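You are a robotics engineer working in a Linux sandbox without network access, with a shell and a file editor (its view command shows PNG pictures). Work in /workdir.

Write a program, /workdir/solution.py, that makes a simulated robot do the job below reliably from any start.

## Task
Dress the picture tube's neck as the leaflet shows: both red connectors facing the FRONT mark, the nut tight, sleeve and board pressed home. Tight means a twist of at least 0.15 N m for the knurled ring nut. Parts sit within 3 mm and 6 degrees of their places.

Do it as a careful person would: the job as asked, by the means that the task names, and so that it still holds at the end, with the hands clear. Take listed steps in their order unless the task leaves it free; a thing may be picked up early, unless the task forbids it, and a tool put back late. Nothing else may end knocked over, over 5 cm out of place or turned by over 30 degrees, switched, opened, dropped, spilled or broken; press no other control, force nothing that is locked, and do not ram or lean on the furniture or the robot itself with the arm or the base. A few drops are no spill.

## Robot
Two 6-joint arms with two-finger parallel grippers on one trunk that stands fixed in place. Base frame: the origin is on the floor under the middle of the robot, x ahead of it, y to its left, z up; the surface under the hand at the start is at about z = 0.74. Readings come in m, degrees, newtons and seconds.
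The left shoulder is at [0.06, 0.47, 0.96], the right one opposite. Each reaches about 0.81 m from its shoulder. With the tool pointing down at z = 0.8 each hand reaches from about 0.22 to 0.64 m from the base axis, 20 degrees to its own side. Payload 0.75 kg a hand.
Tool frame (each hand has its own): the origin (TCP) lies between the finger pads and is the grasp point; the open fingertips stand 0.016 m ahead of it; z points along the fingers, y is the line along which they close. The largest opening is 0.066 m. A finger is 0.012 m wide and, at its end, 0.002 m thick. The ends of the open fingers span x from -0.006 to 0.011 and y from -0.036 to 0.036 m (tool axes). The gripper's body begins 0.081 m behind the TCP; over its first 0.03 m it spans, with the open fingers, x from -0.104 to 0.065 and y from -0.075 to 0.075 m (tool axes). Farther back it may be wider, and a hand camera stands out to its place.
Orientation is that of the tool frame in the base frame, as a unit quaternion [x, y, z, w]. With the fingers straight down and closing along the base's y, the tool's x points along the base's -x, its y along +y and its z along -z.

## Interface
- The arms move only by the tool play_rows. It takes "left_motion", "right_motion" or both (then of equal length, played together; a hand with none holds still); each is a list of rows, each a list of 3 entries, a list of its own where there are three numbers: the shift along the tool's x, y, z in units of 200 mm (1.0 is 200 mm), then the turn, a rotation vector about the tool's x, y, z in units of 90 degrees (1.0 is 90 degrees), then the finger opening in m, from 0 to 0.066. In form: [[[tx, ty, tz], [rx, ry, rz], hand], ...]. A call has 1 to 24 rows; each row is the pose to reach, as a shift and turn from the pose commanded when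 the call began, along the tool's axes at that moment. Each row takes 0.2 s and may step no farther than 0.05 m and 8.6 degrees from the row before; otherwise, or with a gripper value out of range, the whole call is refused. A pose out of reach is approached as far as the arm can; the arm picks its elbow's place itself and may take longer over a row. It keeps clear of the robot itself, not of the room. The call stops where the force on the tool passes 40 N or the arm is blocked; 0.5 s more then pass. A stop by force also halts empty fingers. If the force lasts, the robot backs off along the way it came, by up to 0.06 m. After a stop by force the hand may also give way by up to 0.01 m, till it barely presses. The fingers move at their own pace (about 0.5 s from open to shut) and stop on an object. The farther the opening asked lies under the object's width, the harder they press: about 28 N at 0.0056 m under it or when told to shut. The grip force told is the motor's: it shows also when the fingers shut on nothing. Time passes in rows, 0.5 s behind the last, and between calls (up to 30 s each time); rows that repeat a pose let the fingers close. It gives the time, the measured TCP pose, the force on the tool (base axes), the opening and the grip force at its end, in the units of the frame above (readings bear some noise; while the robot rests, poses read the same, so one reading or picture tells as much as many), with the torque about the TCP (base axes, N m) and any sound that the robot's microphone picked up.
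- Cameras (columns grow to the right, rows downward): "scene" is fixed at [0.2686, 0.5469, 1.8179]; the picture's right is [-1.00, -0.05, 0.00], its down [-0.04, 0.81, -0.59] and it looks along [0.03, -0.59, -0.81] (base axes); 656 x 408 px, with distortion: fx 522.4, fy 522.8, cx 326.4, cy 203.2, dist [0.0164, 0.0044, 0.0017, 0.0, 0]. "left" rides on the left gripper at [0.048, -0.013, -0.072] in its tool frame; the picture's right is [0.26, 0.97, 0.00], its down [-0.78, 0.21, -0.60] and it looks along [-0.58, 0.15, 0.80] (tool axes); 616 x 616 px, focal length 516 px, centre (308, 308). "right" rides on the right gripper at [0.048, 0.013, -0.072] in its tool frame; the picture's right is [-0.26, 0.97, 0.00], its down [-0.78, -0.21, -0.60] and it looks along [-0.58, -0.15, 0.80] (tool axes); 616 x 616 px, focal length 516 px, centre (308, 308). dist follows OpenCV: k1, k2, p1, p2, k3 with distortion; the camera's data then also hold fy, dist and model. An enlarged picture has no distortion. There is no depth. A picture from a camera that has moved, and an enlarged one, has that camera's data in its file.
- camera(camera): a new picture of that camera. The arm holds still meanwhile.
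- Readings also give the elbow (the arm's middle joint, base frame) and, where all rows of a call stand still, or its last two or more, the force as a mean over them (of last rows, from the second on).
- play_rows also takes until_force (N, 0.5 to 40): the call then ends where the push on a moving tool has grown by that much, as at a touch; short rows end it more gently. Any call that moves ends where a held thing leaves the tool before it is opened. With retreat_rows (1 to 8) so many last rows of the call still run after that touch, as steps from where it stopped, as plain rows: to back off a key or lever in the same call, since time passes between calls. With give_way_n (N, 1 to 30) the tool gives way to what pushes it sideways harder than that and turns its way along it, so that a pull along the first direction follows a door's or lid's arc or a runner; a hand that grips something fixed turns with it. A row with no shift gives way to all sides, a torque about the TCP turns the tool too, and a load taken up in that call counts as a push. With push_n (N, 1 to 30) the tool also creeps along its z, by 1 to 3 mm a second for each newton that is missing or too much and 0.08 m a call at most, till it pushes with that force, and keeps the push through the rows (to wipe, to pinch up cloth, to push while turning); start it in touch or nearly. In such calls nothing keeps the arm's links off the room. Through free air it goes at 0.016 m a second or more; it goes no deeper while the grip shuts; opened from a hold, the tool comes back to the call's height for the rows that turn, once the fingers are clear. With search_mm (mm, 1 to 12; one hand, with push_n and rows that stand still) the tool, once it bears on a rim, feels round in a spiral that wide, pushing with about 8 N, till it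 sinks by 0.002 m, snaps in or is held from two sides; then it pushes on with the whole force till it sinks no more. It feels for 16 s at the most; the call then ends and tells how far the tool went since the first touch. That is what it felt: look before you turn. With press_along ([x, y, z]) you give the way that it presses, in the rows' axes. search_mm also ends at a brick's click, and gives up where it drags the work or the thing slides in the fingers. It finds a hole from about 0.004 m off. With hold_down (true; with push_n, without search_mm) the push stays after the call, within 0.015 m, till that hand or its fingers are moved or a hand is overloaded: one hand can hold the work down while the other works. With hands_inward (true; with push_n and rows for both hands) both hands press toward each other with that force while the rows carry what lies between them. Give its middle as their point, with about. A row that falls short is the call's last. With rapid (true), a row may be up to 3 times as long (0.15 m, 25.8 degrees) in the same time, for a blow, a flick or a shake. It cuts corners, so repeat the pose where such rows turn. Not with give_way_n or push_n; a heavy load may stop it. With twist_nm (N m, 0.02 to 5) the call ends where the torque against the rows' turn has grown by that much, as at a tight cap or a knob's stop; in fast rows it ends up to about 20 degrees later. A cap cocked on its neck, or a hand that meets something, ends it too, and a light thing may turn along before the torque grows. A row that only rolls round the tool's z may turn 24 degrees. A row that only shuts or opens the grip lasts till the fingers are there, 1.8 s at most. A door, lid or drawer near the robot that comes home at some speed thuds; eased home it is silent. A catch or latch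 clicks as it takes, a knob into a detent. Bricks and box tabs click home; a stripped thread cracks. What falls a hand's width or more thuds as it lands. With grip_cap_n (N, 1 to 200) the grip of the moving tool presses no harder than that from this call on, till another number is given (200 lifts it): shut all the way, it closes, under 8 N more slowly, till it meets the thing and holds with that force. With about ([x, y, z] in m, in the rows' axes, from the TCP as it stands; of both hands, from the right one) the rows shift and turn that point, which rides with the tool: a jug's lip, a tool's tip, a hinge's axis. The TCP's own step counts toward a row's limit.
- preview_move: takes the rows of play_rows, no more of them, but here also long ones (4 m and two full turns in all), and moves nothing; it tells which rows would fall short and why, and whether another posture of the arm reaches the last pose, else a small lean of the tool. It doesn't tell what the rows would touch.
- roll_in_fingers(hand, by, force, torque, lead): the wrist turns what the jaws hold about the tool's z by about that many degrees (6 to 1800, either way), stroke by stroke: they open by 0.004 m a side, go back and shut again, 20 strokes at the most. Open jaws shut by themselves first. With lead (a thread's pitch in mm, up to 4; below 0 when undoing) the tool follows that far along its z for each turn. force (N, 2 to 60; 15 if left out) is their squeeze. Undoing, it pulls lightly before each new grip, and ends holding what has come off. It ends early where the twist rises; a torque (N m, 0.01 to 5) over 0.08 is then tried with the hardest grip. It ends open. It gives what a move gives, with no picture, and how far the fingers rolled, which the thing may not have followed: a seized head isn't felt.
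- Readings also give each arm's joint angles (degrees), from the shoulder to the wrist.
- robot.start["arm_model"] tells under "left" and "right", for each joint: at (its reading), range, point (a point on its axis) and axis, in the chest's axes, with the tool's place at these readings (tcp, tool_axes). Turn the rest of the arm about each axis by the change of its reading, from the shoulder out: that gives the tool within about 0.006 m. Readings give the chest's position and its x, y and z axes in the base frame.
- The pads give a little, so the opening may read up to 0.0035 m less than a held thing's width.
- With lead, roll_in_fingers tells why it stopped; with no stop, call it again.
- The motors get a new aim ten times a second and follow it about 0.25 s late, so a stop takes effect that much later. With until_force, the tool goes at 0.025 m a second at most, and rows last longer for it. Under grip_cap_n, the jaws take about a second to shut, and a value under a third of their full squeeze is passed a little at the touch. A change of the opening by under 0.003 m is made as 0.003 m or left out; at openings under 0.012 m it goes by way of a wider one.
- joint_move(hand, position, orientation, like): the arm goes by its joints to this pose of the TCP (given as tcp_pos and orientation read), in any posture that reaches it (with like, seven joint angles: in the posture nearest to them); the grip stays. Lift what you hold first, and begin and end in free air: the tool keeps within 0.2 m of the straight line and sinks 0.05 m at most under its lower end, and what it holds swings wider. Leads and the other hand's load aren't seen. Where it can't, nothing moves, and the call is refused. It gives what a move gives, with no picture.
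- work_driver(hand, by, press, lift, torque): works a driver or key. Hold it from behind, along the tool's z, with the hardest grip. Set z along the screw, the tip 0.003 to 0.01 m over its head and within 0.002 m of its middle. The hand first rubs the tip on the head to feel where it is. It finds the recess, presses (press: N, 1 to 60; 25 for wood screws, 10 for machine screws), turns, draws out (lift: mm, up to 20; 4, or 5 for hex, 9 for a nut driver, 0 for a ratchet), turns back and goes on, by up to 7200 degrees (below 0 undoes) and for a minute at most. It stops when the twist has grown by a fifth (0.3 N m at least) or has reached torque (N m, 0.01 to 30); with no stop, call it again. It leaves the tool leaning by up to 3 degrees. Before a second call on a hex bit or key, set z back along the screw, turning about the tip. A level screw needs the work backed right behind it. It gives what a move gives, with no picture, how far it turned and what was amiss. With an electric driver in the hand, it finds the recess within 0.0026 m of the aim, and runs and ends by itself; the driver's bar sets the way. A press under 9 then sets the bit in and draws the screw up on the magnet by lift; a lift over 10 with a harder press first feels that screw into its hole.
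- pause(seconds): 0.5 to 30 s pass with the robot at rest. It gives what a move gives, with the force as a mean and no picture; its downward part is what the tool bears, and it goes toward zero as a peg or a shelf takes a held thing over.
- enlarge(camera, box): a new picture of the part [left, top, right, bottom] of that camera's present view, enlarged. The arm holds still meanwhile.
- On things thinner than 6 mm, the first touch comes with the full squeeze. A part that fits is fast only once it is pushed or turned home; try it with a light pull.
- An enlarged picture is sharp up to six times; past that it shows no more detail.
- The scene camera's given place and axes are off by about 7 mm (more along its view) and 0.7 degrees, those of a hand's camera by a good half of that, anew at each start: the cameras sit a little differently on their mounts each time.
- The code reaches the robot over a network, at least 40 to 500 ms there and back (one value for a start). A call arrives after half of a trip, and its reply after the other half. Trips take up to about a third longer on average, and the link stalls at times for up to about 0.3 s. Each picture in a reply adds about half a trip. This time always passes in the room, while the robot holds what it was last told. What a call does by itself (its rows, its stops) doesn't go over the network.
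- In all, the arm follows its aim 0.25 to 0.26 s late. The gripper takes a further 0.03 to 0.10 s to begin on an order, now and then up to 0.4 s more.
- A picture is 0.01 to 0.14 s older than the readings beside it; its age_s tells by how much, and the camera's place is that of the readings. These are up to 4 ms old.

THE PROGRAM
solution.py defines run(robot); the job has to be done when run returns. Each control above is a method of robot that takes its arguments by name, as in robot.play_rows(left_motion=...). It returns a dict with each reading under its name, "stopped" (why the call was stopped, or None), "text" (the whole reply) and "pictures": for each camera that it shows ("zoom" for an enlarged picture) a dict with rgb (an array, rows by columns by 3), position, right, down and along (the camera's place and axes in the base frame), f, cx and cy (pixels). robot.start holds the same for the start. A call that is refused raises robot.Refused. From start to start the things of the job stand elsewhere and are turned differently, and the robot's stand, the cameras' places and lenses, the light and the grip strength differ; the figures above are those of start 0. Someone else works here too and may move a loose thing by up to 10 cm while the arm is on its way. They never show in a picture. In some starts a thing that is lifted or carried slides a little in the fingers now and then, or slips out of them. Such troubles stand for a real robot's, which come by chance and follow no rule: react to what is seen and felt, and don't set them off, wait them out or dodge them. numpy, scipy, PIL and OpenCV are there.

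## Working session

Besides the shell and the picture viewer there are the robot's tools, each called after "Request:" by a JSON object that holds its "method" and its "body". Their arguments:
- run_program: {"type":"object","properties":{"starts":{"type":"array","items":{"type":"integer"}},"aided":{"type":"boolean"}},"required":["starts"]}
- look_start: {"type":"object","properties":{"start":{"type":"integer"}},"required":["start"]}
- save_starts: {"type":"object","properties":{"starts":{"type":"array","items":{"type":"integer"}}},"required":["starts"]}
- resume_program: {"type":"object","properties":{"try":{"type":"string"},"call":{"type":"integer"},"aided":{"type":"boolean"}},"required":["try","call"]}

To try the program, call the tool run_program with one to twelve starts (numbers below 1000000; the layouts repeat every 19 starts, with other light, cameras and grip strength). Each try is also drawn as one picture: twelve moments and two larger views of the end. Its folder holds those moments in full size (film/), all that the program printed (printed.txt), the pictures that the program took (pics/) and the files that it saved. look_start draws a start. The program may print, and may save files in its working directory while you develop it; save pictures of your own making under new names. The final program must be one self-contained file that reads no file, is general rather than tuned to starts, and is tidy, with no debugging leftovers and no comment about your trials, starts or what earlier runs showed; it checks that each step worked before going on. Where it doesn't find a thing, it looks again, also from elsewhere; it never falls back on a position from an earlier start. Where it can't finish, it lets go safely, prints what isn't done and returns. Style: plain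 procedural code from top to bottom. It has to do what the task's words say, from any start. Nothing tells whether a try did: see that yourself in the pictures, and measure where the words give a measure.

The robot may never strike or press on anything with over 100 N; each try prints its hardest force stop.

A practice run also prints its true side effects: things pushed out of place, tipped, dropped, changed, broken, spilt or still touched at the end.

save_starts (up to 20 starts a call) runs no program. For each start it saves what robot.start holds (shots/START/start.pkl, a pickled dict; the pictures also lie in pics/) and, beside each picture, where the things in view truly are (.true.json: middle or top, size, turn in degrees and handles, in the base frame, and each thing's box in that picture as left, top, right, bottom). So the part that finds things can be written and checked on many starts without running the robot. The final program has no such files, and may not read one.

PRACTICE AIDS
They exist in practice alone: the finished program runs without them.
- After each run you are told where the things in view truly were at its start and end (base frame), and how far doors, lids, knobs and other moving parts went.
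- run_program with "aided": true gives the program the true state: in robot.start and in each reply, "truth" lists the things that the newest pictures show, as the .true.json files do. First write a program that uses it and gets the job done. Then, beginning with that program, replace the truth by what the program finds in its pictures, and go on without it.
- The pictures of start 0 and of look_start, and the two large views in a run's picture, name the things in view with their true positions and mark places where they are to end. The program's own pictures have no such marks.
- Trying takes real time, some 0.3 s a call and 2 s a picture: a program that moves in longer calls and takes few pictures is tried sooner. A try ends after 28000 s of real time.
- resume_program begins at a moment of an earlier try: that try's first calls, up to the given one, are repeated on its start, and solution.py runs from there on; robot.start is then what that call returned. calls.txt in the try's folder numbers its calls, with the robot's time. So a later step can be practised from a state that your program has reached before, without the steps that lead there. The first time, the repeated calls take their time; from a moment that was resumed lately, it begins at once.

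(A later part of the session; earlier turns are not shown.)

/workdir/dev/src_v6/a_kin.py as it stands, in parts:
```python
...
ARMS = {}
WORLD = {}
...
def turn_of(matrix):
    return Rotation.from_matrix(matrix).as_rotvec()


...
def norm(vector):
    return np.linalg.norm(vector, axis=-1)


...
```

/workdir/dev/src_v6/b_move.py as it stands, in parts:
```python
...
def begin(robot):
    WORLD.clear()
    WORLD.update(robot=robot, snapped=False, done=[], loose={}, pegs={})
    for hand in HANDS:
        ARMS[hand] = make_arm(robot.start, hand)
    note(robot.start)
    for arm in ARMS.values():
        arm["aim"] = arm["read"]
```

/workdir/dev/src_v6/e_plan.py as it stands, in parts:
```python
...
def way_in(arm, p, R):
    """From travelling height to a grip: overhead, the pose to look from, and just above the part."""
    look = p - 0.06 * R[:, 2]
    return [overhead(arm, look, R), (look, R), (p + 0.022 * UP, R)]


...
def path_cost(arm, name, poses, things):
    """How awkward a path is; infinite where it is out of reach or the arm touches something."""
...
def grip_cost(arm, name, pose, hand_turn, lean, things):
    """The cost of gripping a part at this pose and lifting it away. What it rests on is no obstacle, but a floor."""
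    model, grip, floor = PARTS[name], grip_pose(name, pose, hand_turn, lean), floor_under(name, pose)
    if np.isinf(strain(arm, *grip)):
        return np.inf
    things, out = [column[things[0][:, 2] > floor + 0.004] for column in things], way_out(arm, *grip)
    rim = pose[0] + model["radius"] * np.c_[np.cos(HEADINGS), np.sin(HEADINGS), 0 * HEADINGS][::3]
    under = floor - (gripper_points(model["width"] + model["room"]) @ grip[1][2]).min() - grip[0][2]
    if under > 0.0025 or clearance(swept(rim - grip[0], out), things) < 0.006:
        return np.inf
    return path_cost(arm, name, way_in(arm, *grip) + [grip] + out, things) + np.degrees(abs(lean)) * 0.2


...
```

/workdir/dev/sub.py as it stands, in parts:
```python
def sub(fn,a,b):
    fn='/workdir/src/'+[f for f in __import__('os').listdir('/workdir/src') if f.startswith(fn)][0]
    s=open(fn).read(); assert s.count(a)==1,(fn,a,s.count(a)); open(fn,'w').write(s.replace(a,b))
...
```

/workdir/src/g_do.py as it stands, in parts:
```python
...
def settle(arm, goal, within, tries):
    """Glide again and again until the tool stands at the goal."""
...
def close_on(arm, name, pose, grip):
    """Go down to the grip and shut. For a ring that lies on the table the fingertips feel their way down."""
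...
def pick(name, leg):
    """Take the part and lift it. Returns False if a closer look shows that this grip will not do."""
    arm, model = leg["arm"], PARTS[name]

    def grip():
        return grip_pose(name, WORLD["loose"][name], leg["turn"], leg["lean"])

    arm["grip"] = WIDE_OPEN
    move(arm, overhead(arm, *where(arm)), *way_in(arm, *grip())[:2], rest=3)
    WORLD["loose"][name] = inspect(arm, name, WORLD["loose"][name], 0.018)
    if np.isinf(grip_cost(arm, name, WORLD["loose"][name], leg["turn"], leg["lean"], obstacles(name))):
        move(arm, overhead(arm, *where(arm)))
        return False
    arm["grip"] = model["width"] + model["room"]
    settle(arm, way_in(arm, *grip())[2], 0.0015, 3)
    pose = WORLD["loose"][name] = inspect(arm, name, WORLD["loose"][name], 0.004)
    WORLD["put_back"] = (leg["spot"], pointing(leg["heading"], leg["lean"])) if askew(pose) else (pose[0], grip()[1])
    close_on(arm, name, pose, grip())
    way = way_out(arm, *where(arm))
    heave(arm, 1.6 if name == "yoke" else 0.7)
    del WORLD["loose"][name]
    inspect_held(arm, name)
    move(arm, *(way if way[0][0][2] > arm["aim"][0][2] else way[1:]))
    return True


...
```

```bash
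cd /workdir && cat src/h_job.py; cat dev/sab.py; cat dev/x3.py; cat dev/m2.py
```

```text
# ---------------------------------------------------------------- work at the neck

PRESSED = ("sleeve", "board")
TIGHT = 0.42


def height_of(arm):
    """The held part's height against the top of the cap."""
    return placed(where(arm), arm["load"])[0][2] - WORLD["tube"][0][2]


def off_front(R):
    return wrap(yaw_of(R) - yaw_of(WORLD["tube"][1]))


def swivel(arm, angle, sink=0.0):
    """Turn the tool about the neck's axis."""
    (p, R), cap = where(arm), WORLD["tube"][0]
    glide(arm, (cap + rz(angle) @ (p - cap) - sink * UP, rz(angle) @ R))


def feed(arm, name, axes, aside):
    """Bring the held part down the neck's axis, steering at each step, till it is well past the edge that it must go over.
    From there on the neck guides it."""
    axis, forces, (edge, past) = WORLD["tube"][0] + aside, [], PARTS[name]["entry"]
    for _ in range(40):
        (p, R), height = placed(where(arm), arm["load"]), height_of(arm)
        if height > edge + 0.001 or not forces:
            forces.append(arm["force"][2])
        if height < past or arm["force"][2] > max(np.median(forces[-3:]), 0) + 5 or not gripping(arm, name):
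            break
        axis, step = p if height < edge - 0.0035 else axis, np.clip((height - edge - 0.004) / 2, 0.002, 0.008)
        glide(arm, tool_for(arm, np.r_[(p + 0.7 * (axis - p))[:2], p[2] - step], turn(0.7 * turn_of(axes @ R.T)) @ R))
        say("   feed", ((placed(where(arm), arm["load"])[0] - WORLD["tube"][0]) * 1000).round(1), arm["force"].round(0))
    return height < past


def thread_on(leg, name):
    """Take the held part over the cap and down the neck. Where an edge holds it up or tips it, lift it and aim a little aside."""
    arm, model, cap, aside = leg["arm"], PARTS[name], WORLD["tube"][0], np.zeros(3)
    axes = WORLD["tube"][1] if "front" in model else facing(arm, leg["heading"])
    goal = tool_for(arm, cap + 0.02 * UP, axes)
    move(arm, overhead(arm, *goal), goal)
    for attempt in range(12):
        inspect_held(arm, name)
        if max(stretch(arm, *tool_for(arm, cap + z * UP, axes)) for z in (0.012, model["seat"])) > REACH + 0.005:
            raise LookupError(f"the {name} has moved in the fingers so that the neck is out of reach")
        settle(arm, tool_for(arm, cap + aside + 0.012 * UP, axes), 0.0015, 3)
        through = feed(arm, name, axes, aside)
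        inspect_held(arm, name)
        pose = placed(where(arm), arm["load"])
        if through and height_of(arm) < model["entry"][1] + 0.002 and not askew(pose):
            return
        say("HELD UP", name, round(height_of(arm) * 1000, 1), "tilt %.0f" % np.degrees(tilt_of(pose[1])))
        low_side = pose[1][:, 2] * (1, 1, 0)
        if norm(low_side) > 0.06:
            aside = aside - 0.0007 * low_side / norm(low_side)
        elif attempt:
            aside = 0.0005 * np.sqrt(attempt + 1.5) * rz(2.4 * attempt)[:, 0]
        shift(arm, (0.025 - height_of(arm)) * UP)
    raise LookupError(f"the {name} does not go over the neck")


def on_neck(name, pictures, spin):
    """The part's pose on the neck, at its seat or caught higher up, and turned from FRONT by up to the spin."""
    model, (cap, axes) = PARTS[name], WORLD["tube"]
    guesses = [(cap + z * UP, axes) for z in np.arange(model["seat"], 0.003, 0.005)]
    guesses += [(cap + (model["entry"][0] - 0.005) * UP, turn(0.3 * rz(a)[:, 0]) @ axes) for a in np.arange(8) * np.pi / 4]
    pose, agree = best_fit(model, pictures, guesses, 0.003, 0.03, spin)
    show(model, pictures[0], pose, name)
    say("  on neck", name, ((pose[0] - cap - model["seat"] * UP) * 1000).round(1), np.degrees(turn_of(pose[1] @ axes.T)).round(1), "agree %.2f" % agree)
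    if agree < 0.25 or norm((pose[0] - cap)[:2]) > 0.007:
        raise LookupError(f"the {name} is not to be seen on the neck")
    return pose


def look_at_neck(arm, name, height):
    """The pose of the part that the hand has just let go at this height against the cap."""
    model, (p, R) = PARTS[name], where(arm)
    face = WORLD["tube"][0] + (height + model["face"]) * UP
    if tilt_of(R @ ry(np.pi)) > 0.15:
        shift(arm, (face - p) - R[:, 2] * (face - p)[2] / R[2, 2])
    return on_neck(name, [close_up(arm, face, model["radius"] + 0.014)], 0.45)


def bring_home(arm, name):
    """Set the held part straight once more just over its seat, lower it or press it home, and let go. Returns its pose."""
    seat = PARTS[name]["seat"]
    if height_of(arm) > seat + 0.012:
        shift(arm, (seat + 0.008 - height_of(arm)) * UP)
        inspect_held(arm, name)
    error = off_front(placed(where(arm), arm["load"])[1])
    if "front" in PARTS[name] and name not in PRESSED and abs(error) > np.radians(1):
        swivel(arm, -error)
    if name in PRESSED:
        lower(arm, height_of(arm) - seat + 0.008, 22, firm=33)
    elif "ring" in name:
        lower(arm, height_of(arm) - seat - 0.006, 4)
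    else:
        lower(arm, height_of(arm) - seat + 0.006, 6 if name == "yoke" else 3)
    height = height_of(arm)
    say("bottom", name, round((height - seat) * 1000, 1), "snapped", WORLD["snapped"])
    let_go(arm, name)
    return look_at_neck(arm, name, height)


def approach_neck(name, pose):
    """Bring an empty hand over the neck, in a posture that can take the part there and set it right."""
    withdraw(name)
    costs = mounting_costs(name) + turn_costs(name)
    if "front" in PARTS[name]:
        costs += by_turn([neck_costs(arm, name) for arm in ARMS.values()])[:, [round(yaw_of(pose[1]) / HEADINGS[1])]]
    leg = best_leg(name, costs[:, None], [None])
    if "front" not in PARTS[name]:
        leg["turn"] = leg["heading"] - yaw_of(pose[1])
    above = grip_pose(name, upright(WORLD["tube"][0] + 0.014 * UP, yaw_of(pose[1])), leg["turn"], leg["lean"])
    leg["arm"]["grip"] = PARTS[name]["width"] + PARTS[name]["room"]
    move(leg["arm"], overhead(leg["arm"], *above), above, rest=3)
    return leg


def over_seat(name, pose):
    return pose[0][2] - WORLD["tube"][0][2] - PARTS[name]["seat"]


def sits_right(name, pose):
    if name in PRESSED:
        return WORLD["snapped"] and over_seat(name, pose) < 0.006
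    if name == "nut":
        return over_seat(name, pose) < 0.007 and pose[1][2, 2] > np.cos(np.radians(4))
    return over_seat(name, pose) < 0.0025 and abs(off_front(pose[1])) < np.radians(3.5)


def make_sure(name, pose):
    """Take the part on the neck again for as long as it does not sit right."""
    model = PARTS[name]
    for _ in range(5):
        if sits_right(name, pose):
            return
        if askew(pose):
            raise LookupError(f"the {name} hangs askew")
        say("AGAIN", name)
        leg = approach_neck(name, pose)
        arm, (p, R) = leg["arm"], grip_pose(name, (pose[0] + 0.0015 * UP, pose[1]), leg["turn"], leg["lean"])
        settle(arm, (p + 0.015 * UP, R), 0.0015, 3)
        close_on(arm, name, pose, (p, R))
        if height_of(arm) > model["entry"][1]:
            heave(arm, 0.7, 0.025 - height_of(arm))
            thread_on(leg, name)
        elif "front" in model and name not in PRESSED:
            heave(arm, 0.3, 0.006)
            inspect_held(arm, name)
        pose = bring_home(arm, name)
    raise RuntimeError(f"the {name} does not come to sit right")


def best_stroke():
    """The arm, and the lean, first heading and angle of the stroke, that suit best for turning the nut."""
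    best = (-np.inf,)
    for arm in ARMS.values():
        costs = neck_costs(arm, "nut")
        for (i, heading), (j, lean), steps in itertools.product(enumerate(HEADINGS), enumerate(LEANS), range(4, 17)):
            worth = 2 * steps - costs[i - np.arange(steps + 1), j].max()
            if worth > best[0]:
                best = worth, arm, lean, heading, steps * HEADINGS[1]
    if len(best) == 1:
        raise RuntimeError("no hand has room to turn the nut")
    return best[1:]


def tighten():
    """Screw the nut down stroke by stroke, with the fingertips clear of the rings, till the twist is well over what is asked."""
    withdraw("nut")
    (arm, lean, heading, angle), seat = best_stroke(), PARTS["nut"]["seat"]
    p, R = grip_pose("nut", upright(WORLD["tube"][0] + (seat + 0.003 + 0.0025 * np.sin(lean)) * UP), heading, lean)
    say("stroke", np.degrees([lean, heading, angle]))
    twist, arm["grip"] = 0, 0.054
    move(arm, overhead(arm, p + 0.06 * UP, R), (p + 0.06 * UP, R))
    for _ in range(int(np.radians(2400) / angle)):
        move(arm, (p + 0.022 * UP, R))
        settle(arm, (p + 0.012 * UP, R), 0.0015, 3)
        settle(arm, (p, R), 0.002, 3)
        set_grip(arm, 0.031)
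        if not gripping(arm, "nut"):
            raise LookupError("the nut is not between the fingers")
        turned = 0
        out = []  # dev
        while turned < angle and twist < TIGHT and where(arm)[0][2] > p[2] - 0.002:
            step = np.radians(15 if twist < 0.12 else 4)
            swivel(arm, -step, 0.0001)
            turned, twist = turned + step, arm["torque"][2]
            out.append(twist)  # dev
        state(arm, "stroke %s" % np.round(out, 2))
        let_go(arm, "nut")
        if twist >= TIGHT:
            break
    if twist < TIGHT or over_seat("nut", look_at_neck(arm, "nut", seat)) > 0.0025:
        raise RuntimeError("the nut does not come down tight")


def withdraw(name):
    """Put back what is held, and bring both hands up and away."""
    for arm in ARMS.values():
        holds = arm["load"] is not None and gripping(arm, name)
        if where(arm)[0][2] < WORLD["table"] + TRAVEL - 0.02 or arm["load"]:
            if not holds:
                set_grip(arm, max(arm["opening"], PARTS[name]["width"] + 0.008))
            heave(arm, 0.3, 0.03)
            move(arm, *way_out(arm, *where(arm)))
        if holds:
            set_down(arm, name, *WORLD["put_back"])
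        arm["load"] = None
        park(arm)


def find_again(name, poses):
    """Look for the part on the table, else on the neck. Returns its pose there; one that hangs askew counts as loose."""
    model = PARTS[name]
    withdraw(name)
    WORLD["loose"].pop(name, None)
    find_parts(survey(poses), [part for part in PARTS if part not in WORLD["done"] + [name]])
    find_stray(name, WORLD["pictures"])
    if name in WORLD["loose"]:
        return WORLD["loose"][name]
    pose = on_neck(name, close_views(WORLD["tube"][0] + (model["seat"] / 2 + model["face"]) * UP, model["radius"] + 0.03), np.pi)
    if askew(pose):
        enter(name, pose)
    return pose


def dress(name):
    """Mount one part. After a surprise, look for it again and go on from where it is."""
    WORLD["snapped"] = False
    for attempt in range(8):
        try:
            if attempt or name not in WORLD["loose"]:
                pose = find_again(name, SURVEY if attempt % 2 else OTHER_SURVEY)
            if name in WORLD["loose"]:
                leg = fetch(name)
                thread_on(leg, name)
                pose = bring_home(leg["arm"], name)
            make_sure(name, pose)
            if name == "nut":
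                tighten()
            return withdraw(name)
        except LookupError as surprise:
            print(f"Looking again: {surprise}.")
            trouble(name, surprise)  # dev
    raise RuntimeError(f"the {name} could not be mounted")


def run(robot):
    begin(robot)
    name = next(iter(PARTS))
    try:
        take_stock()
        mounted("stock")  # dev
        for name in PARTS:
            dress(name)
            WORLD["done"].append(name)
            mounted(name)  # dev
        print("The neck is dressed.")
    except (RuntimeError, LookupError, robot.Refused) as reason:
        print(f"Stopped, because {reason}. Not done: {', '.join(part for part in PARTS if part not in WORLD['done'])}.")
    try:
        if "table" in WORLD:
            withdraw(name)
    except (LookupError, robot.Refused) as reason:
        print(f"The hands could not be parked: {reason}.")
_pick=pick; DROPPED=set()
def pick(name,leg):
    global move
    rng=np.random.default_rng(int(abs(WORLD['tube'][0][0])*1e6)+len(name)+len(WORLD['done']))
    if name in DROPPED or rng.random()>SAB.get(name,0): return _pick(name,leg)
    m0=move
    def m(arm,*goals,**k):
        if name in WORLD['loose'] or arm['load'] is None: return m0(arm,*goals,**k)
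        DROPPED.add(name); h=rng.choice(HEIGHTS); path=[where(arm)]+list(goals); pts=np.concatenate([np.linspace(a[0],b[0],20) for a,b in zip(path,path[1:])])
        q=pts[np.argmin(abs(pts[:,2]-path[0][0][2]+0.035-h))]; m0(arm,(q,goals[0][1])); g=arm['grip']
        set_grip(arm,arm['opening']+0.008); set_grip(arm,g); raise LookupError('TEST DROP from %.2f'%h)
    move=m
    try: return _pick(name,leg)
    finally: move=m0
SAB={'orange ring':0.8,'blue ring':0.8,'green ring':0.8,'nut':0.3}; HEIGHTS=[0.06,0.08,0.1,0.15]
def true_of(name):
    for cam in ('scene','left','right'):
        for t in WORLD['robot'].camera(camera=cam).get('truth') or []:
            if t['name']==NAMES[name]: return t
def job(robot):
    global move
    begin(robot); take_stock(); snap('stock'); rng=np.random.default_rng(int(WORLD['tube'][0][0]*1e7)); m0=move
    for name in ('sleeve','board','yoke'):
        for k in range(5):
            def m(arm,*goals,**kw):
                if name in WORLD['loose'] or arm['load'] is None: return m0(arm,*goals,**kw)
                poses,last=[],as_true(arm,*arm['aim'])
                for g in goals: poses+=[as_read(arm,p,within_reach(arm,p,R)) for p,R in line(arm,last,g,0.035)]; last=g
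                n=rng.integers(0,len(poses)); p0,R0=arm['aim']; o=arm['opening']+0.004
                rows=[[(R0.T@(p-p0)/0.2).tolist(),(turn_of(R0.T@R)/(np.pi/2)).tolist(),float(arm['grip'] if i<n else o)] for i,(p,R) in enumerate(poses+poses[-1:]*3)]
                r=note(robot.play_rows(**{arm['name']+'_motion':rows})); arm['aim']=arm['read']; arm['grip']=o; arm['load']=None
                raise LookupError('row %d of %d'%(n,len(poses)))
            move=m
            try:
                leg=plan(name); pick(name,leg); continue
            except LookupError as e: why=str(e)
            except RuntimeError as e: print('DROP none',e); break
            finally: move=m0
            withdraw(name); t=true_of(name); print('DROP',name,'lean %.0f'%D(leg['lean']),why,t and (t['centre'],t['tilt']))
            if not t or t['tilt']>5 or t['centre'][2]<0.7:
                if t and t['centre'][2]>0.7:
                    WORLD['loose'][name]=upright(np.r_[t['centre'][:2],WORLD['table']]); snap('down_'+name)
                    v=close_views(np.array(t['centre']),0.05); dump([{k:v for k,v in p.items() if k!='arm'} for p in v],'views_%s.pkl'%name); sheet([p['rgb'] for p in v],name+'.png',4,0.6)
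                break
            WORLD['loose'].pop(name,None); find_stray(name,survey(SURVEY))
            if name not in WORLD['loose']: break
import sys; sys.path.insert(0,'/workdir/dev')
from L import *
from m1 import ld
SOLIDS={"yoke":dict(slabs=[(0,8,0,0,30),(8,16,0,0,26.5),(16,24,0,0,24.5),(24,47,0,0,22)],falls=[(101,0.0305)]),
 "sleeve":dict(slabs=[(0,10,0,0,20.5),(10,32,0,0,14)],falls=[(107,0.0225),(180,0.032)]),
 "board":dict(slabs=[(0,11,0,0,12.5),(10,15,25,28,0),(13,28,13,13,0)],falls=[(180,0.028)])}
def fallen_pose(name,pictures,middle,span,cell):
    model=SOLIDS[name]; h=PARTS[name]['height']
    xs,ys=(np.arange(-s-0.045,s+0.045,cell) for s in np.broadcast_to(span,2))
    levels=np.arange(0.005,0.062,0.005); steps=np.arange(-round(0.042/cell),round(0.042/cell)+1)*cell
    filled=[]
    for z in levels:
        grid=np.r_[middle[:2],WORLD['table']]+np.stack(np.broadcast_arrays(xs[:,None],ys,z),-1)
        filled.append(np.exp(-1.5*sum(likeness(colours_at(p,grid)[0],'mat') for p in pictures)).astype(np.float32))
    around=np.stack(np.broadcast_arrays(steps[:,None],steps,levels[:,None,None]),-1); out=[]
    for tilt,z0 in model['falls']+[(0,0)]:
        best=(-9,)
        for a in HEADINGS:
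            R=rz(a)@ry(np.radians(tilt)); foot=np.r_[-h/2*R[:2,2],z0]
            x,y,z=np.moveaxis((around-foot)@R*1000,-1,0)
            gap=np.min([np.maximum(np.abs(z-(z0_+z1)/2)-(z1-z0_)/2,np.hypot(np.maximum(abs(x)-hx,0),np.maximum(abs(y)-hy,0))-r) for z0_,z1,hx,hy,r in model['slabs']],0)
            inside,shell=gap<=0,(gap>1)&(gap<7)
            kernel=(inside/inside.sum()-shell/shell.sum()).astype(np.float32)
            m=len(steps)//2; score=sum(cv2.filter2D(f,-1,k) for f,k in zip(filled,kernel))[m:-m,m:-m]
            i,j=np.unravel_index(score.argmax(),score.shape)
            if score[i,j]>best[0]: best=(score[i,j],tilt,(np.r_[middle[:2],WORLD['table']]+[xs[i+m],ys[j+m],0]+foot,R))
        out.append(best)
    return out
if __name__=='__main__':
  import glob,re
  ims=[]
  for fn in sorted(glob.glob('/workdir/runs/049_*/views_*.pkl')):
    f,name=re.match(r'(.*)/views_(.*).pkl',fn).groups(); ld(f,'down_'+name); v=load(fn); place=WORLD['loose'][name][0]
    (p,R),agree=leaning_pose(PARTS[name],v,place); t0=time.time()
    o=fallen_pose(name,v,place,0.015,0.0015)
    print(f[-6:],name,'leaning agree %.2f tilt %.0f z %.3f'%(agree,D(tilt_of(R)),p[2]-WORLD['table']),[(round(float(s),2),t,((q[0]+PARTS[name]['height']/2*q[1][:,2]-place)[:2]*1000).round(0).tolist()) for s,t,q in o],'%.1fs'%(time.time()-t0))
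    s,t,q=max(o,key=lambda b:b[0])
    m=dict(edges=[circle('x',r,z) if r else outline('x',box(-hx,hx,hy),z) for a,b,hx,hy,r in SOLIDS[name]['slabs'] for z in (a,b)])
    ims+=[draw(m,pic,q) for pic in v]
  sheet(ims,'/workdir/pics/a.png',8,0.38)
```

```bash
cd /workdir && cat log.sh; cat dev/build.py; cat dev/sub.py; cat dev/m1.py; cat dev/L.py; cat dev/sum.py; grep -vE 'settle|feed|lower' runs/046_start85/printed.txt | tail -50 | cut -c1-220
```

```text
# usage: sh log.sh run start [pattern to leave out]
r=$(ls -d runs/$1_start$2); grep -v '^$' $r/printed.txt | grep -Ev "${3:-^ +(feed|lower)}" | sed "s/np.float64//g; s/  */ /g" | cut -c1-220; cp $r/shown.png pics/a.png 2>/dev/null
import glob,re,sys
text=''.join(open(f).read() for f in sorted(glob.glob('/workdir/src/[a-y]_*.py')))
if sys.argv[1:2]==['dev']:
    helpers=open('/workdir/dev/L.py').read().split("exec(compile(open(_f).read(),_f,'exec'))\n")[1]
    text="import pickle,sys,time\nsys.path.insert(0,'/workdir/dev')\n"+text.replace('def run(robot)','def job(robot)')+helpers.replace('try: run(robot)','try: job(robot)')+'\nrun=dev_run\n'+''.join(open(f).read() for f in sys.argv[2:])
else:
    text=''.join(l for l in text.splitlines(True) if not re.match(r'\s*(say|show|state)\(',l) and not l.rstrip().endswith('# dev'))
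compile(text,'solution.py','exec'); open('/workdir/solution.py','w').write(text); print(len(text.splitlines()),'lines')
def sub(fn,a,b):
    fn='/workdir/src/'+[f for f in __import__('os').listdir('/workdir/src') if f.startswith(fn)][0]
    s=open(fn).read(); assert s.count(a)==1,(fn,a,s.count(a)); open(fn,'w').write(s.replace(a,b))
def between(fn,a,b,new):
    fn='/workdir/src/'+[f for f in __import__('os').listdir('/workdir/src') if f.startswith(fn)][0]
    s=open(fn).read(); i=s.index(a); j=s.index(b,i) if b else len(s); open(fn,'w').write(s[:i]+new+s[j:])
import sys; sys.path.insert(0,'/workdir/dev')
from L import *
import L
def ld(folder,tag):
    A,W=load('%s/ck_%s.pkl'%(folder,tag))
    if isinstance(W.get('pictures'),str): W['pictures']=load(folder+'/'+W['pictures'])[1]['pictures']
    ARMS.clear(); ARMS.update(A); WORLD.clear(); WORLD.update(W)
if __name__=='__main__':
  for s,tag,name in ((42,'trouble2','blue ring'),(44,'trouble2','green ring'),(89,'trouble3','blue ring'),(85,'trouble3','green ring')):
    f='/workdir/runs/046_start%d'%s; ld(f,tag); F=load(f+'/fits.pkl')
    pose=[x for x in F if x[0]==name and x[1]['by']=='find_stray'][-1 if s!=85 else 0][2]
    enter(name,pose); pose=WORLD['loose'][name]; things=obstacles(name)
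    print(s,pose[0],'yaw',yaw(pose[1]),'axis',pose[1][:,2],'floor',floor_under(name,pose)-WORLD['table'],{k:v.round(3) for k,v in WORLD['pegs'].items()})
    for arm in ARMS.values():
        c=table_costs(arm,name,pose,things); reach=np.array([[strain(arm,*grip_pose(name,pose,t,l)) for l in LEANS] for t in HEADINGS])
        print(arm['name'],'reach',np.isfinite(reach).sum(),'turns',sorted(set((np.where(np.isfinite(reach))[0]*10).tolist())),'\n  free',np.isfinite(c).sum(),sorted(set((np.where(np.isfinite(c))[0]*10).tolist())),'with tabs',np.isfinite(c+turn_costs(name)).sum())
    print('spots',len(free_spots(name)[0]))
import glob as _g, pickle, sys, time
for _f in sorted(_g.glob('/workdir/src/[a-y]_*.py')):
    exec(compile(open(_f).read(),_f,'exec'))
np.set_printoptions(precision=4,suppress=True,linewidth=170)
D=np.degrees; Rd=np.radians
def dump(o,fn): pickle.dump(o,open(fn,'wb'))
def load(fn): return pickle.load(open(fn,'rb'))
def hush(): print('\n'*2500)
NAMES={'yoke':'deflection yoke','sleeve':'magnet sleeve','orange ring':'purity ring','blue ring':'four-pole ring','green ring':'six-pole ring','nut':'knurled ring nut','board':'neck board'}
def yaw(R): return D(np.arctan2(R[1,0],R[0,0]))
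def sheet(*a,**k):
    import common; common.sheet(*a,**k)
def draw(model,pic,pose,gamma=0.7,pts=True):
    im=(255*(pic['rgb']/255)**gamma).astype(np.uint8).copy()
    for e in model['edges']:
        for u in project(pic,pose[0]+e['at']@pose[1].T): cv2.circle(im,tuple(int(v) for v in np.clip((u-0.5)*16,-1e6,1e6)),20,(255,0,255),-1,cv2.LINE_AA,4)
    return im
def resid(model,pics,pose):
    out=[]
    for e in model['edges']:
        r=[]
        for p in pics:
            lv,n,m=edge_planes(e,p,*pose,0.0012)
            if not len(m): r.append('  -  '); continue
            i=np.array([np.argmin(norm(e['at']@pose[1].T-l)) for l in lv]); o=np.sum((e['off']@pose[1].T)[i]*n,1)
            r.append('%5.2f(%d)'%(np.median(-m/o)*1000,len(m)))
        out.append(e['colour'][:3]+' '+' '.join(r))
    return out
def save_world(fn='world.pkl'): dump((ARMS,{k:v for k,v in WORLD.items() if k!='robot'}),fn)
def load_world(fn):
    A,W=load(fn); r=WORLD.get('robot'); old={h:dict(a) for h,a in ARMS.items()}
    ARMS.clear(); ARMS.update(A); WORLD.update(W)
    for h in old:
        for k in ('read','aim','opening','force','slack'): ARMS[h][k]=old[h][k]
SHOWN=[]; FITS=[]
def say(*a): print(*a)
def show(model,pic,pose,name=''):
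    SHOWN.append(draw(model,pic,pose))
    FITS.append((name,{k:v for k,v in pic.items() if k!='arm'},pose))
def truth(name,cam='scene'):
    r=WORLD['robot'].camera(camera=cam)
    for t in r.get('truth') or []:
        if t['name']==NAMES[name]: return t
def state(arm,r=None,tag=''):
    p,R=where(arm); a=as_true(arm,*arm['aim'])[0]; cap=WORLD['tube'][0]
    print(tag,'tcp-cap',((p-cap)*1000).round(1),'lag',((p-a)*1000).round(1),'F',arm['force'].round(1),'open %.1f'%(arm['opening']*1000),r and r['stopped'],r and r.get('sound',''))
def finish(cols=5,scale=0.5):
    if SHOWN: sheet(SHOWN,'shown.png',cols,scale)
    dump(FITS,'fits.pkl'); hush()
def state(arm,r=None,tag=''):
    p,R=where(arm); a=as_true(arm,*arm['aim'])[0]; cap=WORLD['tube'][0]
    extra=[l for l in r['text'].split('\n') if not l.startswith(('time','left','right','chest','stops so'))] if r else ''
    print(tag,((p-cap)*1000).round(1),'lag',((p-a)*1000).round(1),'F',arm['force'].round(0),'o %.1f'%(arm['opening']*1000),extra or '')
def checkpoint(tag):
    r=note(WORLD['robot'].pause(seconds=0.5)); print('CHECKPOINT',tag,r['time'])
    W={k:v for k,v in WORLD.items() if k not in('robot','close')}; W['pictures']=[{k:v for k,v in p.items() if k not in('looks','spots','matches')} for p in W['pictures']]
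    dump((ARMS,W),'/workdir/dev/ck_%s.pkl'%tag)
def restore(robot,tag):
    A,W=load('/workdir/dev/ck_%s.pkl'%tag); ARMS.clear(); ARMS.update(A); WORLD.clear(); WORLD.update(W); WORLD['robot']=robot
QUIET=set()
def say(*a):
    if a[0].strip() not in QUIET: print(*a)
QUIET={'settle'}
def state(arm,tag=''):
    p,R=where(arm); a,Ra=as_true(arm,*arm['aim']); cap=WORLD['tube'][0]
    print('  ',tag,((p-cap)*1000).round(1),'lag',((p-a)*1000).round(1),D(turn_of(R@Ra.T))[2].round(1),'F',arm['force'].round(0),'o %.1f'%(arm['opening']*1000))
def show(model,pic,pose,name=''):
    SHOWN.append(cv2.putText(cv2.resize(draw(model,pic,pose),(308,308),interpolation=cv2.INTER_AREA),str(len(SHOWN)),(3,15),0,0.5,(255,255,0),1))
    FITS.append((name,dict({k:v for k,v in pic.items() if k!='arm'},truth=TRUTH[0],by=sys._getframe(1).f_code.co_name),pose)); print('#%d'%(len(SHOWN)-1),end='')
def snap(tag):
    r=note(WORLD['robot'].pause(seconds=0.5)); print('CHECKPOINT',tag,r['time'])
    W={k:v for k,v in WORLD.items() if k!='robot'}
    if 'pictures' in W: W['pictures']=[{k:v for k,v in p.items() if k not in('looks','spots','matches','arm')} for p in W['pictures']]
    if PICS.get('id')==id(WORLD.get('pictures')): W['pictures']=PICS['fn']
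    else: PICS.update(id=id(WORLD.get('pictures')),fn='ck_%s.pkl'%tag)
    dump((ARMS,W),'ck_%s.pkl'%tag)
PICS={}
def restore(robot,folder,tag):
    A,W=load('%s/ck_%s.pkl'%(folder,tag))
    if isinstance(W.get('pictures'),str): W['pictures']=load(folder+'/'+W['pictures'])[1]['pictures']
    ARMS.clear(); ARMS.update(A); WORLD.clear(); WORLD.update(W); WORLD['robot']=robot
def told(name):
    r=WORLD['robot'].camera(camera='scene')
    for t in r.get('truth') or []:
        if t['name']==NAMES[name]: print('TRUTH',name,t['centre'],t['yaw'],'tilt',t['tilt'])
def mounted(name): snap(name.split()[0])
TROUBLES=[]
def trouble(name,e):
    import traceback; print('TROUBLE',[f.name for f in traceback.extract_tb(e.__traceback__)])
    TROUBLES.append(name); snap('trouble%d'%len(TROUBLES)); told(name)
def dev_run(robot):
    import traceback
    try: run(robot)
    except Exception: print('CRASH',traceback.format_exc())
    finally: finish(8,1)
TRUTH=[None]
import sys,re,glob
for f in sorted(glob.glob('/workdir/runs/%s_*/printed.txt'%sys.argv[1]),key=lambda f:int(re.search(r'start(\d+)',f)[1])):
    L=open(f).read().split('\n'); out=[]
    for l in L:
        if l.startswith(('Looking','Stopped','HELD UP','CRASH','AGAIN','The ','TRUTH')) or 'thud' in l or 'crack' in l:
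            out.append(re.sub(r'; the commanded.*|the \w+ arm was stopped: |Looking again: |stopped in | Not done.*','',l)[:90])
    print(re.search(r'start(\d+)',f)[1],' | '.join(out))
```

```bash
cd /workdir && cat dev/explib.py 2>/dev/null | head -80; cat dev/common.py; ls runs | tail -40; cat runs/047_start104/printed.txt
```

```text
import numpy as np, pickle
from scipy.spatial.transform import Rotation as Rot
DOWN=np.diag([-1.,1,-1])
LOG=[]
S={}
def note(r,tag=''):
    for k,v in r.items():
        if k not in('pictures',): S[k]=v
    LOG.append((tag,{k:v for k,v in r.items() if k!='pictures'},{c:{a:b for a,b in p.items() if a!='rgb'} for c,p in r.get('pictures',{}).items()}))
    return r
def pose(h): return np.array(S[h+'_tcp_pos']),Rot.from_quat(S[h+'_orientation']).as_matrix()
def ori(yaw,tilt=0):
    return Rot.from_euler('z',yaw,degrees=True).as_matrix()@Rot.from_euler('y',-tilt,degrees=True).as_matrix()@DOWN
OPEN={'left':0.066,'right':0.066}
def move(robot,h,p,R=None,step=0.04,hold=0,tag='move',**kw):
    p0,R0=pose(h)
    if R is None: R=R0
    d=R0.T@(np.array(p)-p0); w=Rot.from_matrix(R0.T@R).as_rotvec(degrees=True)
    n=int(max(1,np.ceil(np.linalg.norm(d)/step),np.ceil(np.linalg.norm(w)/8)))
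    rows=[[list(d*k/n/0.2),list(w*k/n/90),OPEN[h]] for k in list(range(1,n+1))+[n]*hold]
    return note(robot.play_rows(**{h+'_motion':rows},**kw),tag)
def rel(robot,h,d,w=(0,0,0),n=1,hold=0,tag='rel',**kw):
    p0,R0=pose(h)
    d=R0.T@np.array(d,float); w=R0.T@np.array(w,float)
    rows=[[list(d*k/n/0.2),list(w*k/n/90),OPEN[h]] for k in list(range(1,n+1))+[n]*hold]
    return note(robot.play_rows(**{h+'_motion':rows},**kw),tag)
def save(): pickle.dump(LOG,open('log.pkl','wb'))
TUBES={(0.333,-0.36):(0.352,-0.225),(0.317,-0.191):(0.43,-0.043),(0.383,-0.359):(0.412,-0.172),(0.394,-0.205):(0.406,-0.061),(0.3,-0.16):(0.477,-0.001),(0.288,-0.362):(0.352,-0.15),(0.437,-0.211):(0.457,-0.005),(0.232,-0.221):(0.381,-0.194),(0.289,-0.265):(0.406,-0.139),(0.269,-0.279):(0.423,-0.194),(0.268,-0.266):(0.339,-0.065),(0.523,-0.206):(0.501,-0.076),(0.351,-0.147):(0.339,-0.01),(0.322,-0.274):(0.37,-0.112),(0.267,-0.242):(0.41,-0.056),(0.244,-0.316):(0.341,-0.132),(0.235,-0.318):(0.355,-0.105),(0.3,-0.328):(0.361,-0.165),(0.356,-0.161):(0.41,-0.016)}
def truth(name):
    return [t for t in S['truth'] if t['name']==name][0]
def tube():
    n=np.array(truth('knurled ring nut')['centre'][:2])
    return np.array(TUBES[min(TUBES,key=lambda k:np.linalg.norm(n-k))])
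SH={'left':np.array([0.06,0.47,0.96]),'right':np.array([0.06,-0.47,0.96])}
def reach(h,p,R): return np.linalg.norm(np.array(p)-0.2*R[:,2]-SH[h])
def zoom(robot,h,X,r):
    p=note(robot.camera(camera=h),'pic')['pictures'][h]
    R=np.stack([p['right'],p['down'],p['along']],1); q=(np.array(X)-p['position'])@R
    u=q[:2]/q[2]*p['f']+[p['cx'],p['cy']]; s=max(52,r/q[2]*p['f'])
    u=np.clip(u,s,616-s)
    return note(robot.enlarge(camera=h,box=[int(u[0]-s),int(u[1]-s),int(u[0]-s)+int(2*s),int(u[1]-s)+int(2*s)]),'zoom')
def az(h,p): return np.degrees(np.arctan2(p[1]-SH[h][1],p[0]-SH[h][0]))
def dirv(a): return np.array([np.cos(np.radians(a)),np.sin(np.radians(a)),0])
import json, pickle, numpy as np, cv2
from PIL import Image
def load_pic(base):
    d=json.load(open(base+'.json'))
    for k in ('position','right','down','along'): d[k]=np.array(d[k],float)
    d['rgb']=np.array(Image.open(base+'.png').convert('RGB'))
    return d
def camR(p):
    R=np.stack([p['right'],p['down'],p['along']],1); u,_,v=np.linalg.svd(R); return u@v
def K(p): return np.array([[p['f'],0,p['cx']],[0,p.get('fy',p['f']),p['cy']],[0,0,1.]])
def ray(p,uv):
    uv=np.array(uv,float).reshape(-1,1,2)
    n=cv2.undistortPoints(uv,K(p),np.array(p.get('dist',[0]*5),float)).reshape(-1,2)
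    d=np.c_[n,np.ones(len(n))]@camR(p).T
    return d
def onplane(p,uv,z):
    d=ray(p,uv); t=(z-p['position'][2])/d[:,2]
    return p['position']+d*t[:,None]
def proj(p,X):
    X=np.array(X,float).reshape(-1,3); c=(X-p['position'])@camR(p)
    return cv2.projectPoints(c,np.zeros(3),np.zeros(3),K(p),np.array(p.get('dist',[0]*5),float))[0].reshape(-1,2)
def sheet(ims,fn,cols=2,scale=1.0):
    ims=[Image.fromarray(i) if isinstance(i,np.ndarray) else (Image.open(i) if isinstance(i,str) else i) for i in ims]
    if scale!=1: ims=[i.resize((int(i.width*scale),int(i.height*scale)),Image.LANCZOS) for i in ims]
    w=max(i.width for i in ims); h=max(i.height for i in ims)
    W=Image.new('RGB',(w*cols,h*((len(ims)+cols-1)//cols)))
    for j,im in enumerate(ims): W.paste(im,((j%cols)*w,(j//cols)*h))
    W.save(fn)
def start(i): return pickle.load(open(f'/workdir/shots/{i}/start.pkl','rb'))
043_start71
043_start74
043_start76
043_start77
043_start78
043_start79
043_start81
043_start82
043_start83
044_start70
045_start70
046_start42
046_start44
046_start49
046_start53
046_start54
046_start84
046_start85
046_start86
046_start88
046_start89
047_start101
047_start102
047_start103
047_start104
047_start105
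047_start106
047_start107
047_start108
047_start109
047_start110
047_start111
047_start112
048_start49
049_start0
049_start1
049_start2
049_start3
049_start7
049_start8
Looking again: the right arm was stopped: stopped in row 9 (right hand): the held thing left the tool; the commanded pose is now the measured one.
Looking again: the board is not to be seen on the neck.
Looking again: the board is not to be seen on the neck.
Looking again: the board is not to be seen on the neck.
Looking again: the board is not to be seen on the neck.
Looking again: the board is not to be seen on the neck.
Looking again: the board is not to be seen on the neck.
Looking again: the board is not to be seen on the neck.
Stopped, because the board could not be mounted. Not done: board.
```

```bash
cd /workdir && sh log.sh 046 85 'settle|feed|lower' | tail -60; python3 dev/sum.py 046; ls runs/047_start104; for s in 101 103 105 110 111; do echo $s; cat runs/047_start$s/printed.txt | cut -c1-200; done
```

```text
found nut [ 0.265 -0.281 0.739] votes 8.3
found board [0.283 0.005 0.739] votes 5.3
#42stray blue ring [ 0.361 -0.367 0.739] votes 9.7 [ 0.3601 -0.3672 0.7388] tilt 0 agree 0.49
leg blue ring right lean 0 turn 160 cost 9 None
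#43 inspect blue ring [-0.2 -0.4 -0.5] -0.4 agree 0.76
#44 inspect blue ring [ 0.3 -0.2 -0.3] 2.0 agree 0.84
#45 held blue ring [ 4.8 0.2 16.8] moved [0. 1.5 0.1] [-0. -0. 0.7] sure 0.80 open 41.8
#46 held blue ring [ 4.8 0.2 16.8] moved [0. 0. 0.] [ 0. 0. -0.] sure 0.86 open 41.8
#47 held blue ring [ 4.8 0.2 16.8] moved [ 0. -0. 0.] [ 0. -0. 0.] sure 0.84 open 41.8
#48 held blue ring [ 4.8 0.2 16.8] moved [ 0. -0. -0.] [ 0. -0. -0.] sure 0.62 open 41.8
bottom blue ring 6.0 snapped False
#49 on neck blue ring [-0.2 0.1 0.4] [-0. -0.2 -3.3] agree 0.52
CHECKPOINT blue 869.9
leg green ring right lean 0 turn 180 cost 0 None
#50 inspect green ring [ 1.6 -0. 2.3] -1.0 agree 0.60
#51 inspect green ring [0.7 0.1 1.1] 4.8 agree 0.55
Looking again: the green ring is not in the fingers.
TROUBLE ['dress', 'fetch', 'pick', 'pick', 'close_on', 'inspect_held']
CHECKPOINT trouble3 887.2
TRUTH green ring [0.416, -0.363, 0.76] -89.0 tilt 29
found nut [ 0.265 -0.281 0.739] votes 8.4
found board [0.283 0.005 0.739] votes 5.6
#52stray green ring [ 0.417 -0.367 0.748] votes 4.8 [ 0.4169 -0.3674 0.7568] tilt 29 agree 0.44
leg green ring right lean 0 turn 210 cost 55 [ 0.52 -0.32 0.7392]
#53 inspect green ring [-0.2 -0.2 -0.3] -0.2 agree 0.59
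#54 inspect green ring [-0.6 -0.4 -0.3] -0.5 agree 0.67
Looking again: the right hand has met something.
CHECKPOINT trouble4 1029.6
TRUTH green ring [0.418, -0.363, 0.76] -90.0 tilt 29
found nut [ 0.265 -0.281 0.739] votes 4.7
found board [ 0.577 -0.365 0.739] votes 0.3
#55stray green ring [ 0.417 -0.367 0.757] votes 5.8 [ 0.4186 -0.3674 0.7566] tilt 28 agree 0.45
leg green ring right lean 0 turn 210 cost 54 [ 0.52 -0.32 0.7392]
#56 inspect green ring [-0. -0.1 -0.4] 0.1 agree 0.64
#57 inspect green ring [ 0.2 -0.2 -0.3] -0.9 agree 0.72
Looking again: the right hand has met something.
CHECKPOINT trouble5 1166.6
TRUTH green ring [0.418, -0.362, 0.76] -90.0 tilt 29
found nut [ 0.265 -0.281 0.739] votes 8.5
found board [0.283 0.005 0.739] votes 5.5
#58stray green ring [ 0.419 -0.365 0.757] votes 4.7 [ 0.4198 -0.3659 0.7569] tilt 29 agree 0.51
leg green ring right lean 0 turn 210 cost 54 [ 0.52 -0.32 0.7392]
#59 inspect green ring [ 0.2 -0.1 -0.4] 0.2 agree 0.62
#60 inspect green ring [ 0.2 -0. -0.5] -0.7 agree 0.69
Looking again: the right hand has met something.
CHECKPOINT trouble6 1301.8
TRUTH green ring [0.423, -0.361, 0.76] -91.0 tilt 29
found nut [ 0.265 -0.281 0.739] votes 4.7
found board [ 0.577 -0.365 0.739] votes 0.3
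#61stray green ring [ 0.423 -0.365 0.757] votes 6.0 [ 0.4233 -0.3653 0.7576] tilt 28 agree 0.32
leg green ring right lean 0 turn 210 cost 53 [ 0.52 -0.32 0.7392]
#62 inspect green ring [ 0.1 -0.2 -1.1] -1.8 agree 0.59
#63 inspect green ring [ 0.6 -0. -0.5] -0.7 agree 0.71
Looking again: the right hand has met something.
CHECKPOINT trouble7 1438.0
TRUTH green ring [0.429, -0.359, 0.76] -91.0 tilt 29
found nut [ 0.265 -0.281 0.739] votes 8.4
found board [0.283 0.005 0.739] votes 5.6
#64stray green ring [ 0.433 -0.363 0.748] votes 4.8 [ 0.4309 -0.3633 0.7567] tilt 29 agree 0.38
Stopped, because there is no free way to take the green ring to the neck. Not done: green ring, nut, board.
42 TEST DROP from 0.08. | TRUTH orange ring [0.495, -0.33, 0.761] -95.0 tilt 25 | TEST DROP from 0.06. | TRUTH blue ring [0.53, -0.218, 0.759] -120.0 tilt 26 | Stopped, because there is no free way to take the blue ring to the neck.
44 TEST DROP from 0.06. | TRUTH blue ring [0.561, -0.175, 0.761] -119.0 tilt 24 | TEST DROP from 0.08. | TRUTH green ring [0.568, -0.269, 0.76] -93.0 tilt 28 | Stopped, because there is no free way to take the green ring to the neck.
49 HELD UP sleeve -13.7 tilt 0 | HELD UP sleeve -14.1 tilt 0 | TEST DROP from 0.08. | TRUTH blue ring [0.53, -0.291, 0.761] -103.0 tilt 24 | HELD UP blue ring -35.9 tilt 0 | the blue ring is not in the fingers. | TRUTH blue ring [0.505, -0.06, 0.895] -97.0 tilt 0 | AGAIN blue ring | HELD UP board -1.9 tilt 0 | The neck is dressed.
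53 TEST DROP from 0.08. | TRUTH orange ring [0.389, -0.448, 0.747] -40.0 tilt 11 | HEARD thud None 660.9 | TEST DROP from 0.15. | TRUTH blue ring [0.228, -0.442, 0.742] -27.0 tilt 180 | HELD UP blue ring -37.1 tilt 0 | HELD UP blue ring -39.6 tilt 17 | HELD UP blue ring -36.0 tilt 0 | HELD UP blue ring -36.5 tilt 0 | HELD UP blue ring -35.8 tilt 0 | HEARD thud None 1067.9 | TEST DROP from 0.15. | TRUTH green ring [0.293, -0.274, 0.742] -3.0 tilt 0 | HELD UP green ring -41.5 tilt 9 | HELD UP green ring -35.8 tilt 1 | HEARD thud None 1321.6 | TEST DROP from 0.15. | TRUTH nut [0.237, -0.316, 0.745] 44.0 tilt 0 | HELD UP board -0.8 tilt 0 | The neck is dressed.
54 HEARD thud None 376.6 | TEST DROP from 0.15. | TRUTH orange ring [0.337, -0.383, 0.746] -98.0 tilt 10 | HELD UP orange ring -35.6 tilt 0 | HELD UP orange ring -35.4 tilt 0 | HELD UP orange ring -35.5 tilt 0 | HEARD thud None 732.3 | TEST DROP from 0.15. | TRUTH blue ring [0.459, -0.255, 0.746] -129.0 tilt 10 | HELD UP blue ring -38.6 tilt 17 | TEST DROP from 0.08. | TRUTH green ring [0.326, -0.39, 0.742] 71.0 tilt 180 | The neck is dressed.
84 TEST DROP from 0.06. | TRUTH orange ring [0.48, -0.451, 0.748] -75.0 tilt 14 | HELD UP orange ring -47.2 tilt 18 | HELD UP orange ring -48.6 tilt 15 | HELD UP blue ring -25.1 tilt 9 | HEARD thud row 1 (right hand): the held thing left the tool | the blue ring is not in the fingers. | TRUTH blue ring [0.526, -0.12, 0.742] 124.0 tilt 0 | HEARD thud None 1088.4 | TEST DROP from 0.15. | TRUTH nut [0.284, -0.275, 0.745] -4.0 tilt 0 | HELD UP board -1.0 tilt 0 | HELD UP board -1.0 tilt 0 | The neck is dressed.
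85 TEST DROP from 0.08. | TRUTH orange ring [0.408, -0.451, 0.761] -78.0 tilt 24 | TEST DROP from 0.10. | TRUTH blue ring [0.36, -0.365, 0.742] 105.0 tilt 180 | the green ring is not in the fingers. | TRUTH green ring [0.416, -0.363, 0.76] -89.0 tilt 29 | the right hand has met something. | TRUTH green ring [0.418, -0.363, 0.76] -90.0 tilt 29 | the right hand has met something. | TRUTH green ring [0.418, -0.362, 0.76] -90.0 tilt 29 | the right hand has met something. | TRUTH green ring [0.423, -0.361, 0.76] -91.0 tilt 29 | the right hand has met something. | TRUTH green ring [0.429, -0.359, 0.76] -91.0 tilt 29 | Stopped, because there is no free way to take the green ring to the neck.
86 TEST DROP from 0.10. | TRUTH orange ring [0.358, -0.391, 0.761] -101.0 tilt 24 | TEST DROP from 0.08. | TRUTH blue ring [0.401, -0.302, 0.76] 112.0 tilt 154 | TEST DROP from 0.10. | TRUTH green ring [0.348, -0.326, 0.749] -138.0 tilt 15 | the green ring is not where it was. | TRUTH green ring [0.288, -0.319, 0.742] -145.0 tilt 0 | HELD UP board 0.2 tilt 0 | HELD UP board -1.0 tilt 0 | The neck is dressed.
88 TEST DROP from 0.10. | TRUTH orange ring [0.469, -0.324, 0.76] -87.0 tilt 25 | TEST DROP from 0.08. | TRUTH blue ring [0.457, -0.18, 0.747] -112.0 tilt 12 | HEARD thud None 1062.5 | TEST DROP from 0.15. | TRUTH green ring [0.447, -0.221, 0.747] 69.0 tilt 168 | HEARD thud None 1351.8 | TEST DROP from 0.10. | TRUTH nut [0.34, -0.151, 0.745] 145.0 tilt 0 | the left hand has met something. | TRUTH board [0.31, 0.164, 0.754] 89.0 tilt 0 | The neck is dressed.
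89 TEST DROP from 0.10. | TRUTH orange ring [0.418, -0.405, 0.761] -88.0 tilt 24 | HEARD thud row 14 (right hand): the held thing left the tool | row 14 (right hand): the held thing left the tool | TEST DROP from 0.08. | TRUTH blue ring [0.387, -0.314, 0.742] 167.0 tilt 0 | Stopped, because there is no free way to take the blue ring to the neck.
calls.txt
film
film.png
pics
printed.txt
solution.py
101
Looking again: the yoke is not where it was.
The neck is dressed.
103
Looking again: the sleeve is not where it was.
The neck is dressed.
105
Looking again: the board is not where it was.
The neck is dressed.
110
Looking again: the sleeve is not where it was.
The neck is dressed.
111
Looking again: the board is not where it was.
The neck is dressed.
```

```bash
cd /workdir && python3 - <<'E'
import sys; sys.path.insert(0,'dev')
from sub import *
sub('b','done=[], loose={}, pegs={})','done=[], loose={}, pegs={}, misses=[])')
sub('e','''    """The cost of gripping a part at this pose and lifting it away. What it rests on is no obstacle, but a floor."""''',
'''    """The cost of gripping a part at this pose and lifting it away. What it rests on is no obstacle, but a floor.
    A grip that has failed before costs more."""''')
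sub('e','''    return path_cost(arm, name, way_in(arm, *grip) + [grip] + out, things) + np.degrees(abs(lean)) * 0.2
''','''    failures = sum(norm(p - grip[0]) < 0.02 and norm(turn_of(R @ grip[1].T)) < 0.3 for p, R in WORLD["misses"])
    return path_cost(arm, name, way_in(arm, *grip) + [grip] + out, things) + np.degrees(abs(lean)) * 0.2 + 25 * failures
''')
sub('g','''    arm["grip"] = model["width"] + model["room"]
    settle(arm, way_in(arm, *grip())[2], 0.0015, 3)
''','''    arm["grip"] = model["width"] + model["room"]
    WORLD["misses"].append(grip())
    settle(arm, way_in(arm, *grip())[2], 0.0015, 3)
''')
sub('g','''    close_on(arm, name, pose, grip())
    way =''','''    close_on(arm, name, pose, grip())
    WORLD["misses"].pop()
    way =''')
E
python3 - <<'E'
import re
for f in ('/workdir/dev/L.py',):
    s=open(f).read()
    s=s.replace("ARMS.clear(); ARMS.update(A); WORLD.clear(); WORLD.update(W); WORLD['robot']=robot\ndef told","ARMS.clear(); ARMS.update(A); WORLD.clear(); WORLD.update(W); WORLD['robot']=robot; WORLD.setdefault('misses',[])\ndef told")
    open(f,'w').write(s)
s=open('/workdir/dev/m1.py').read().replace("WORLD.clear(); WORLD.update(W)\n","WORLD.clear(); WORLD.update(W); WORLD.setdefault('misses',[])\n"); open('/workdir/dev/m1.py','w').write(s)
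E
cd /workdir && python3 dev/build.py dev dev/sab.py
```

```text
1602 lines
```

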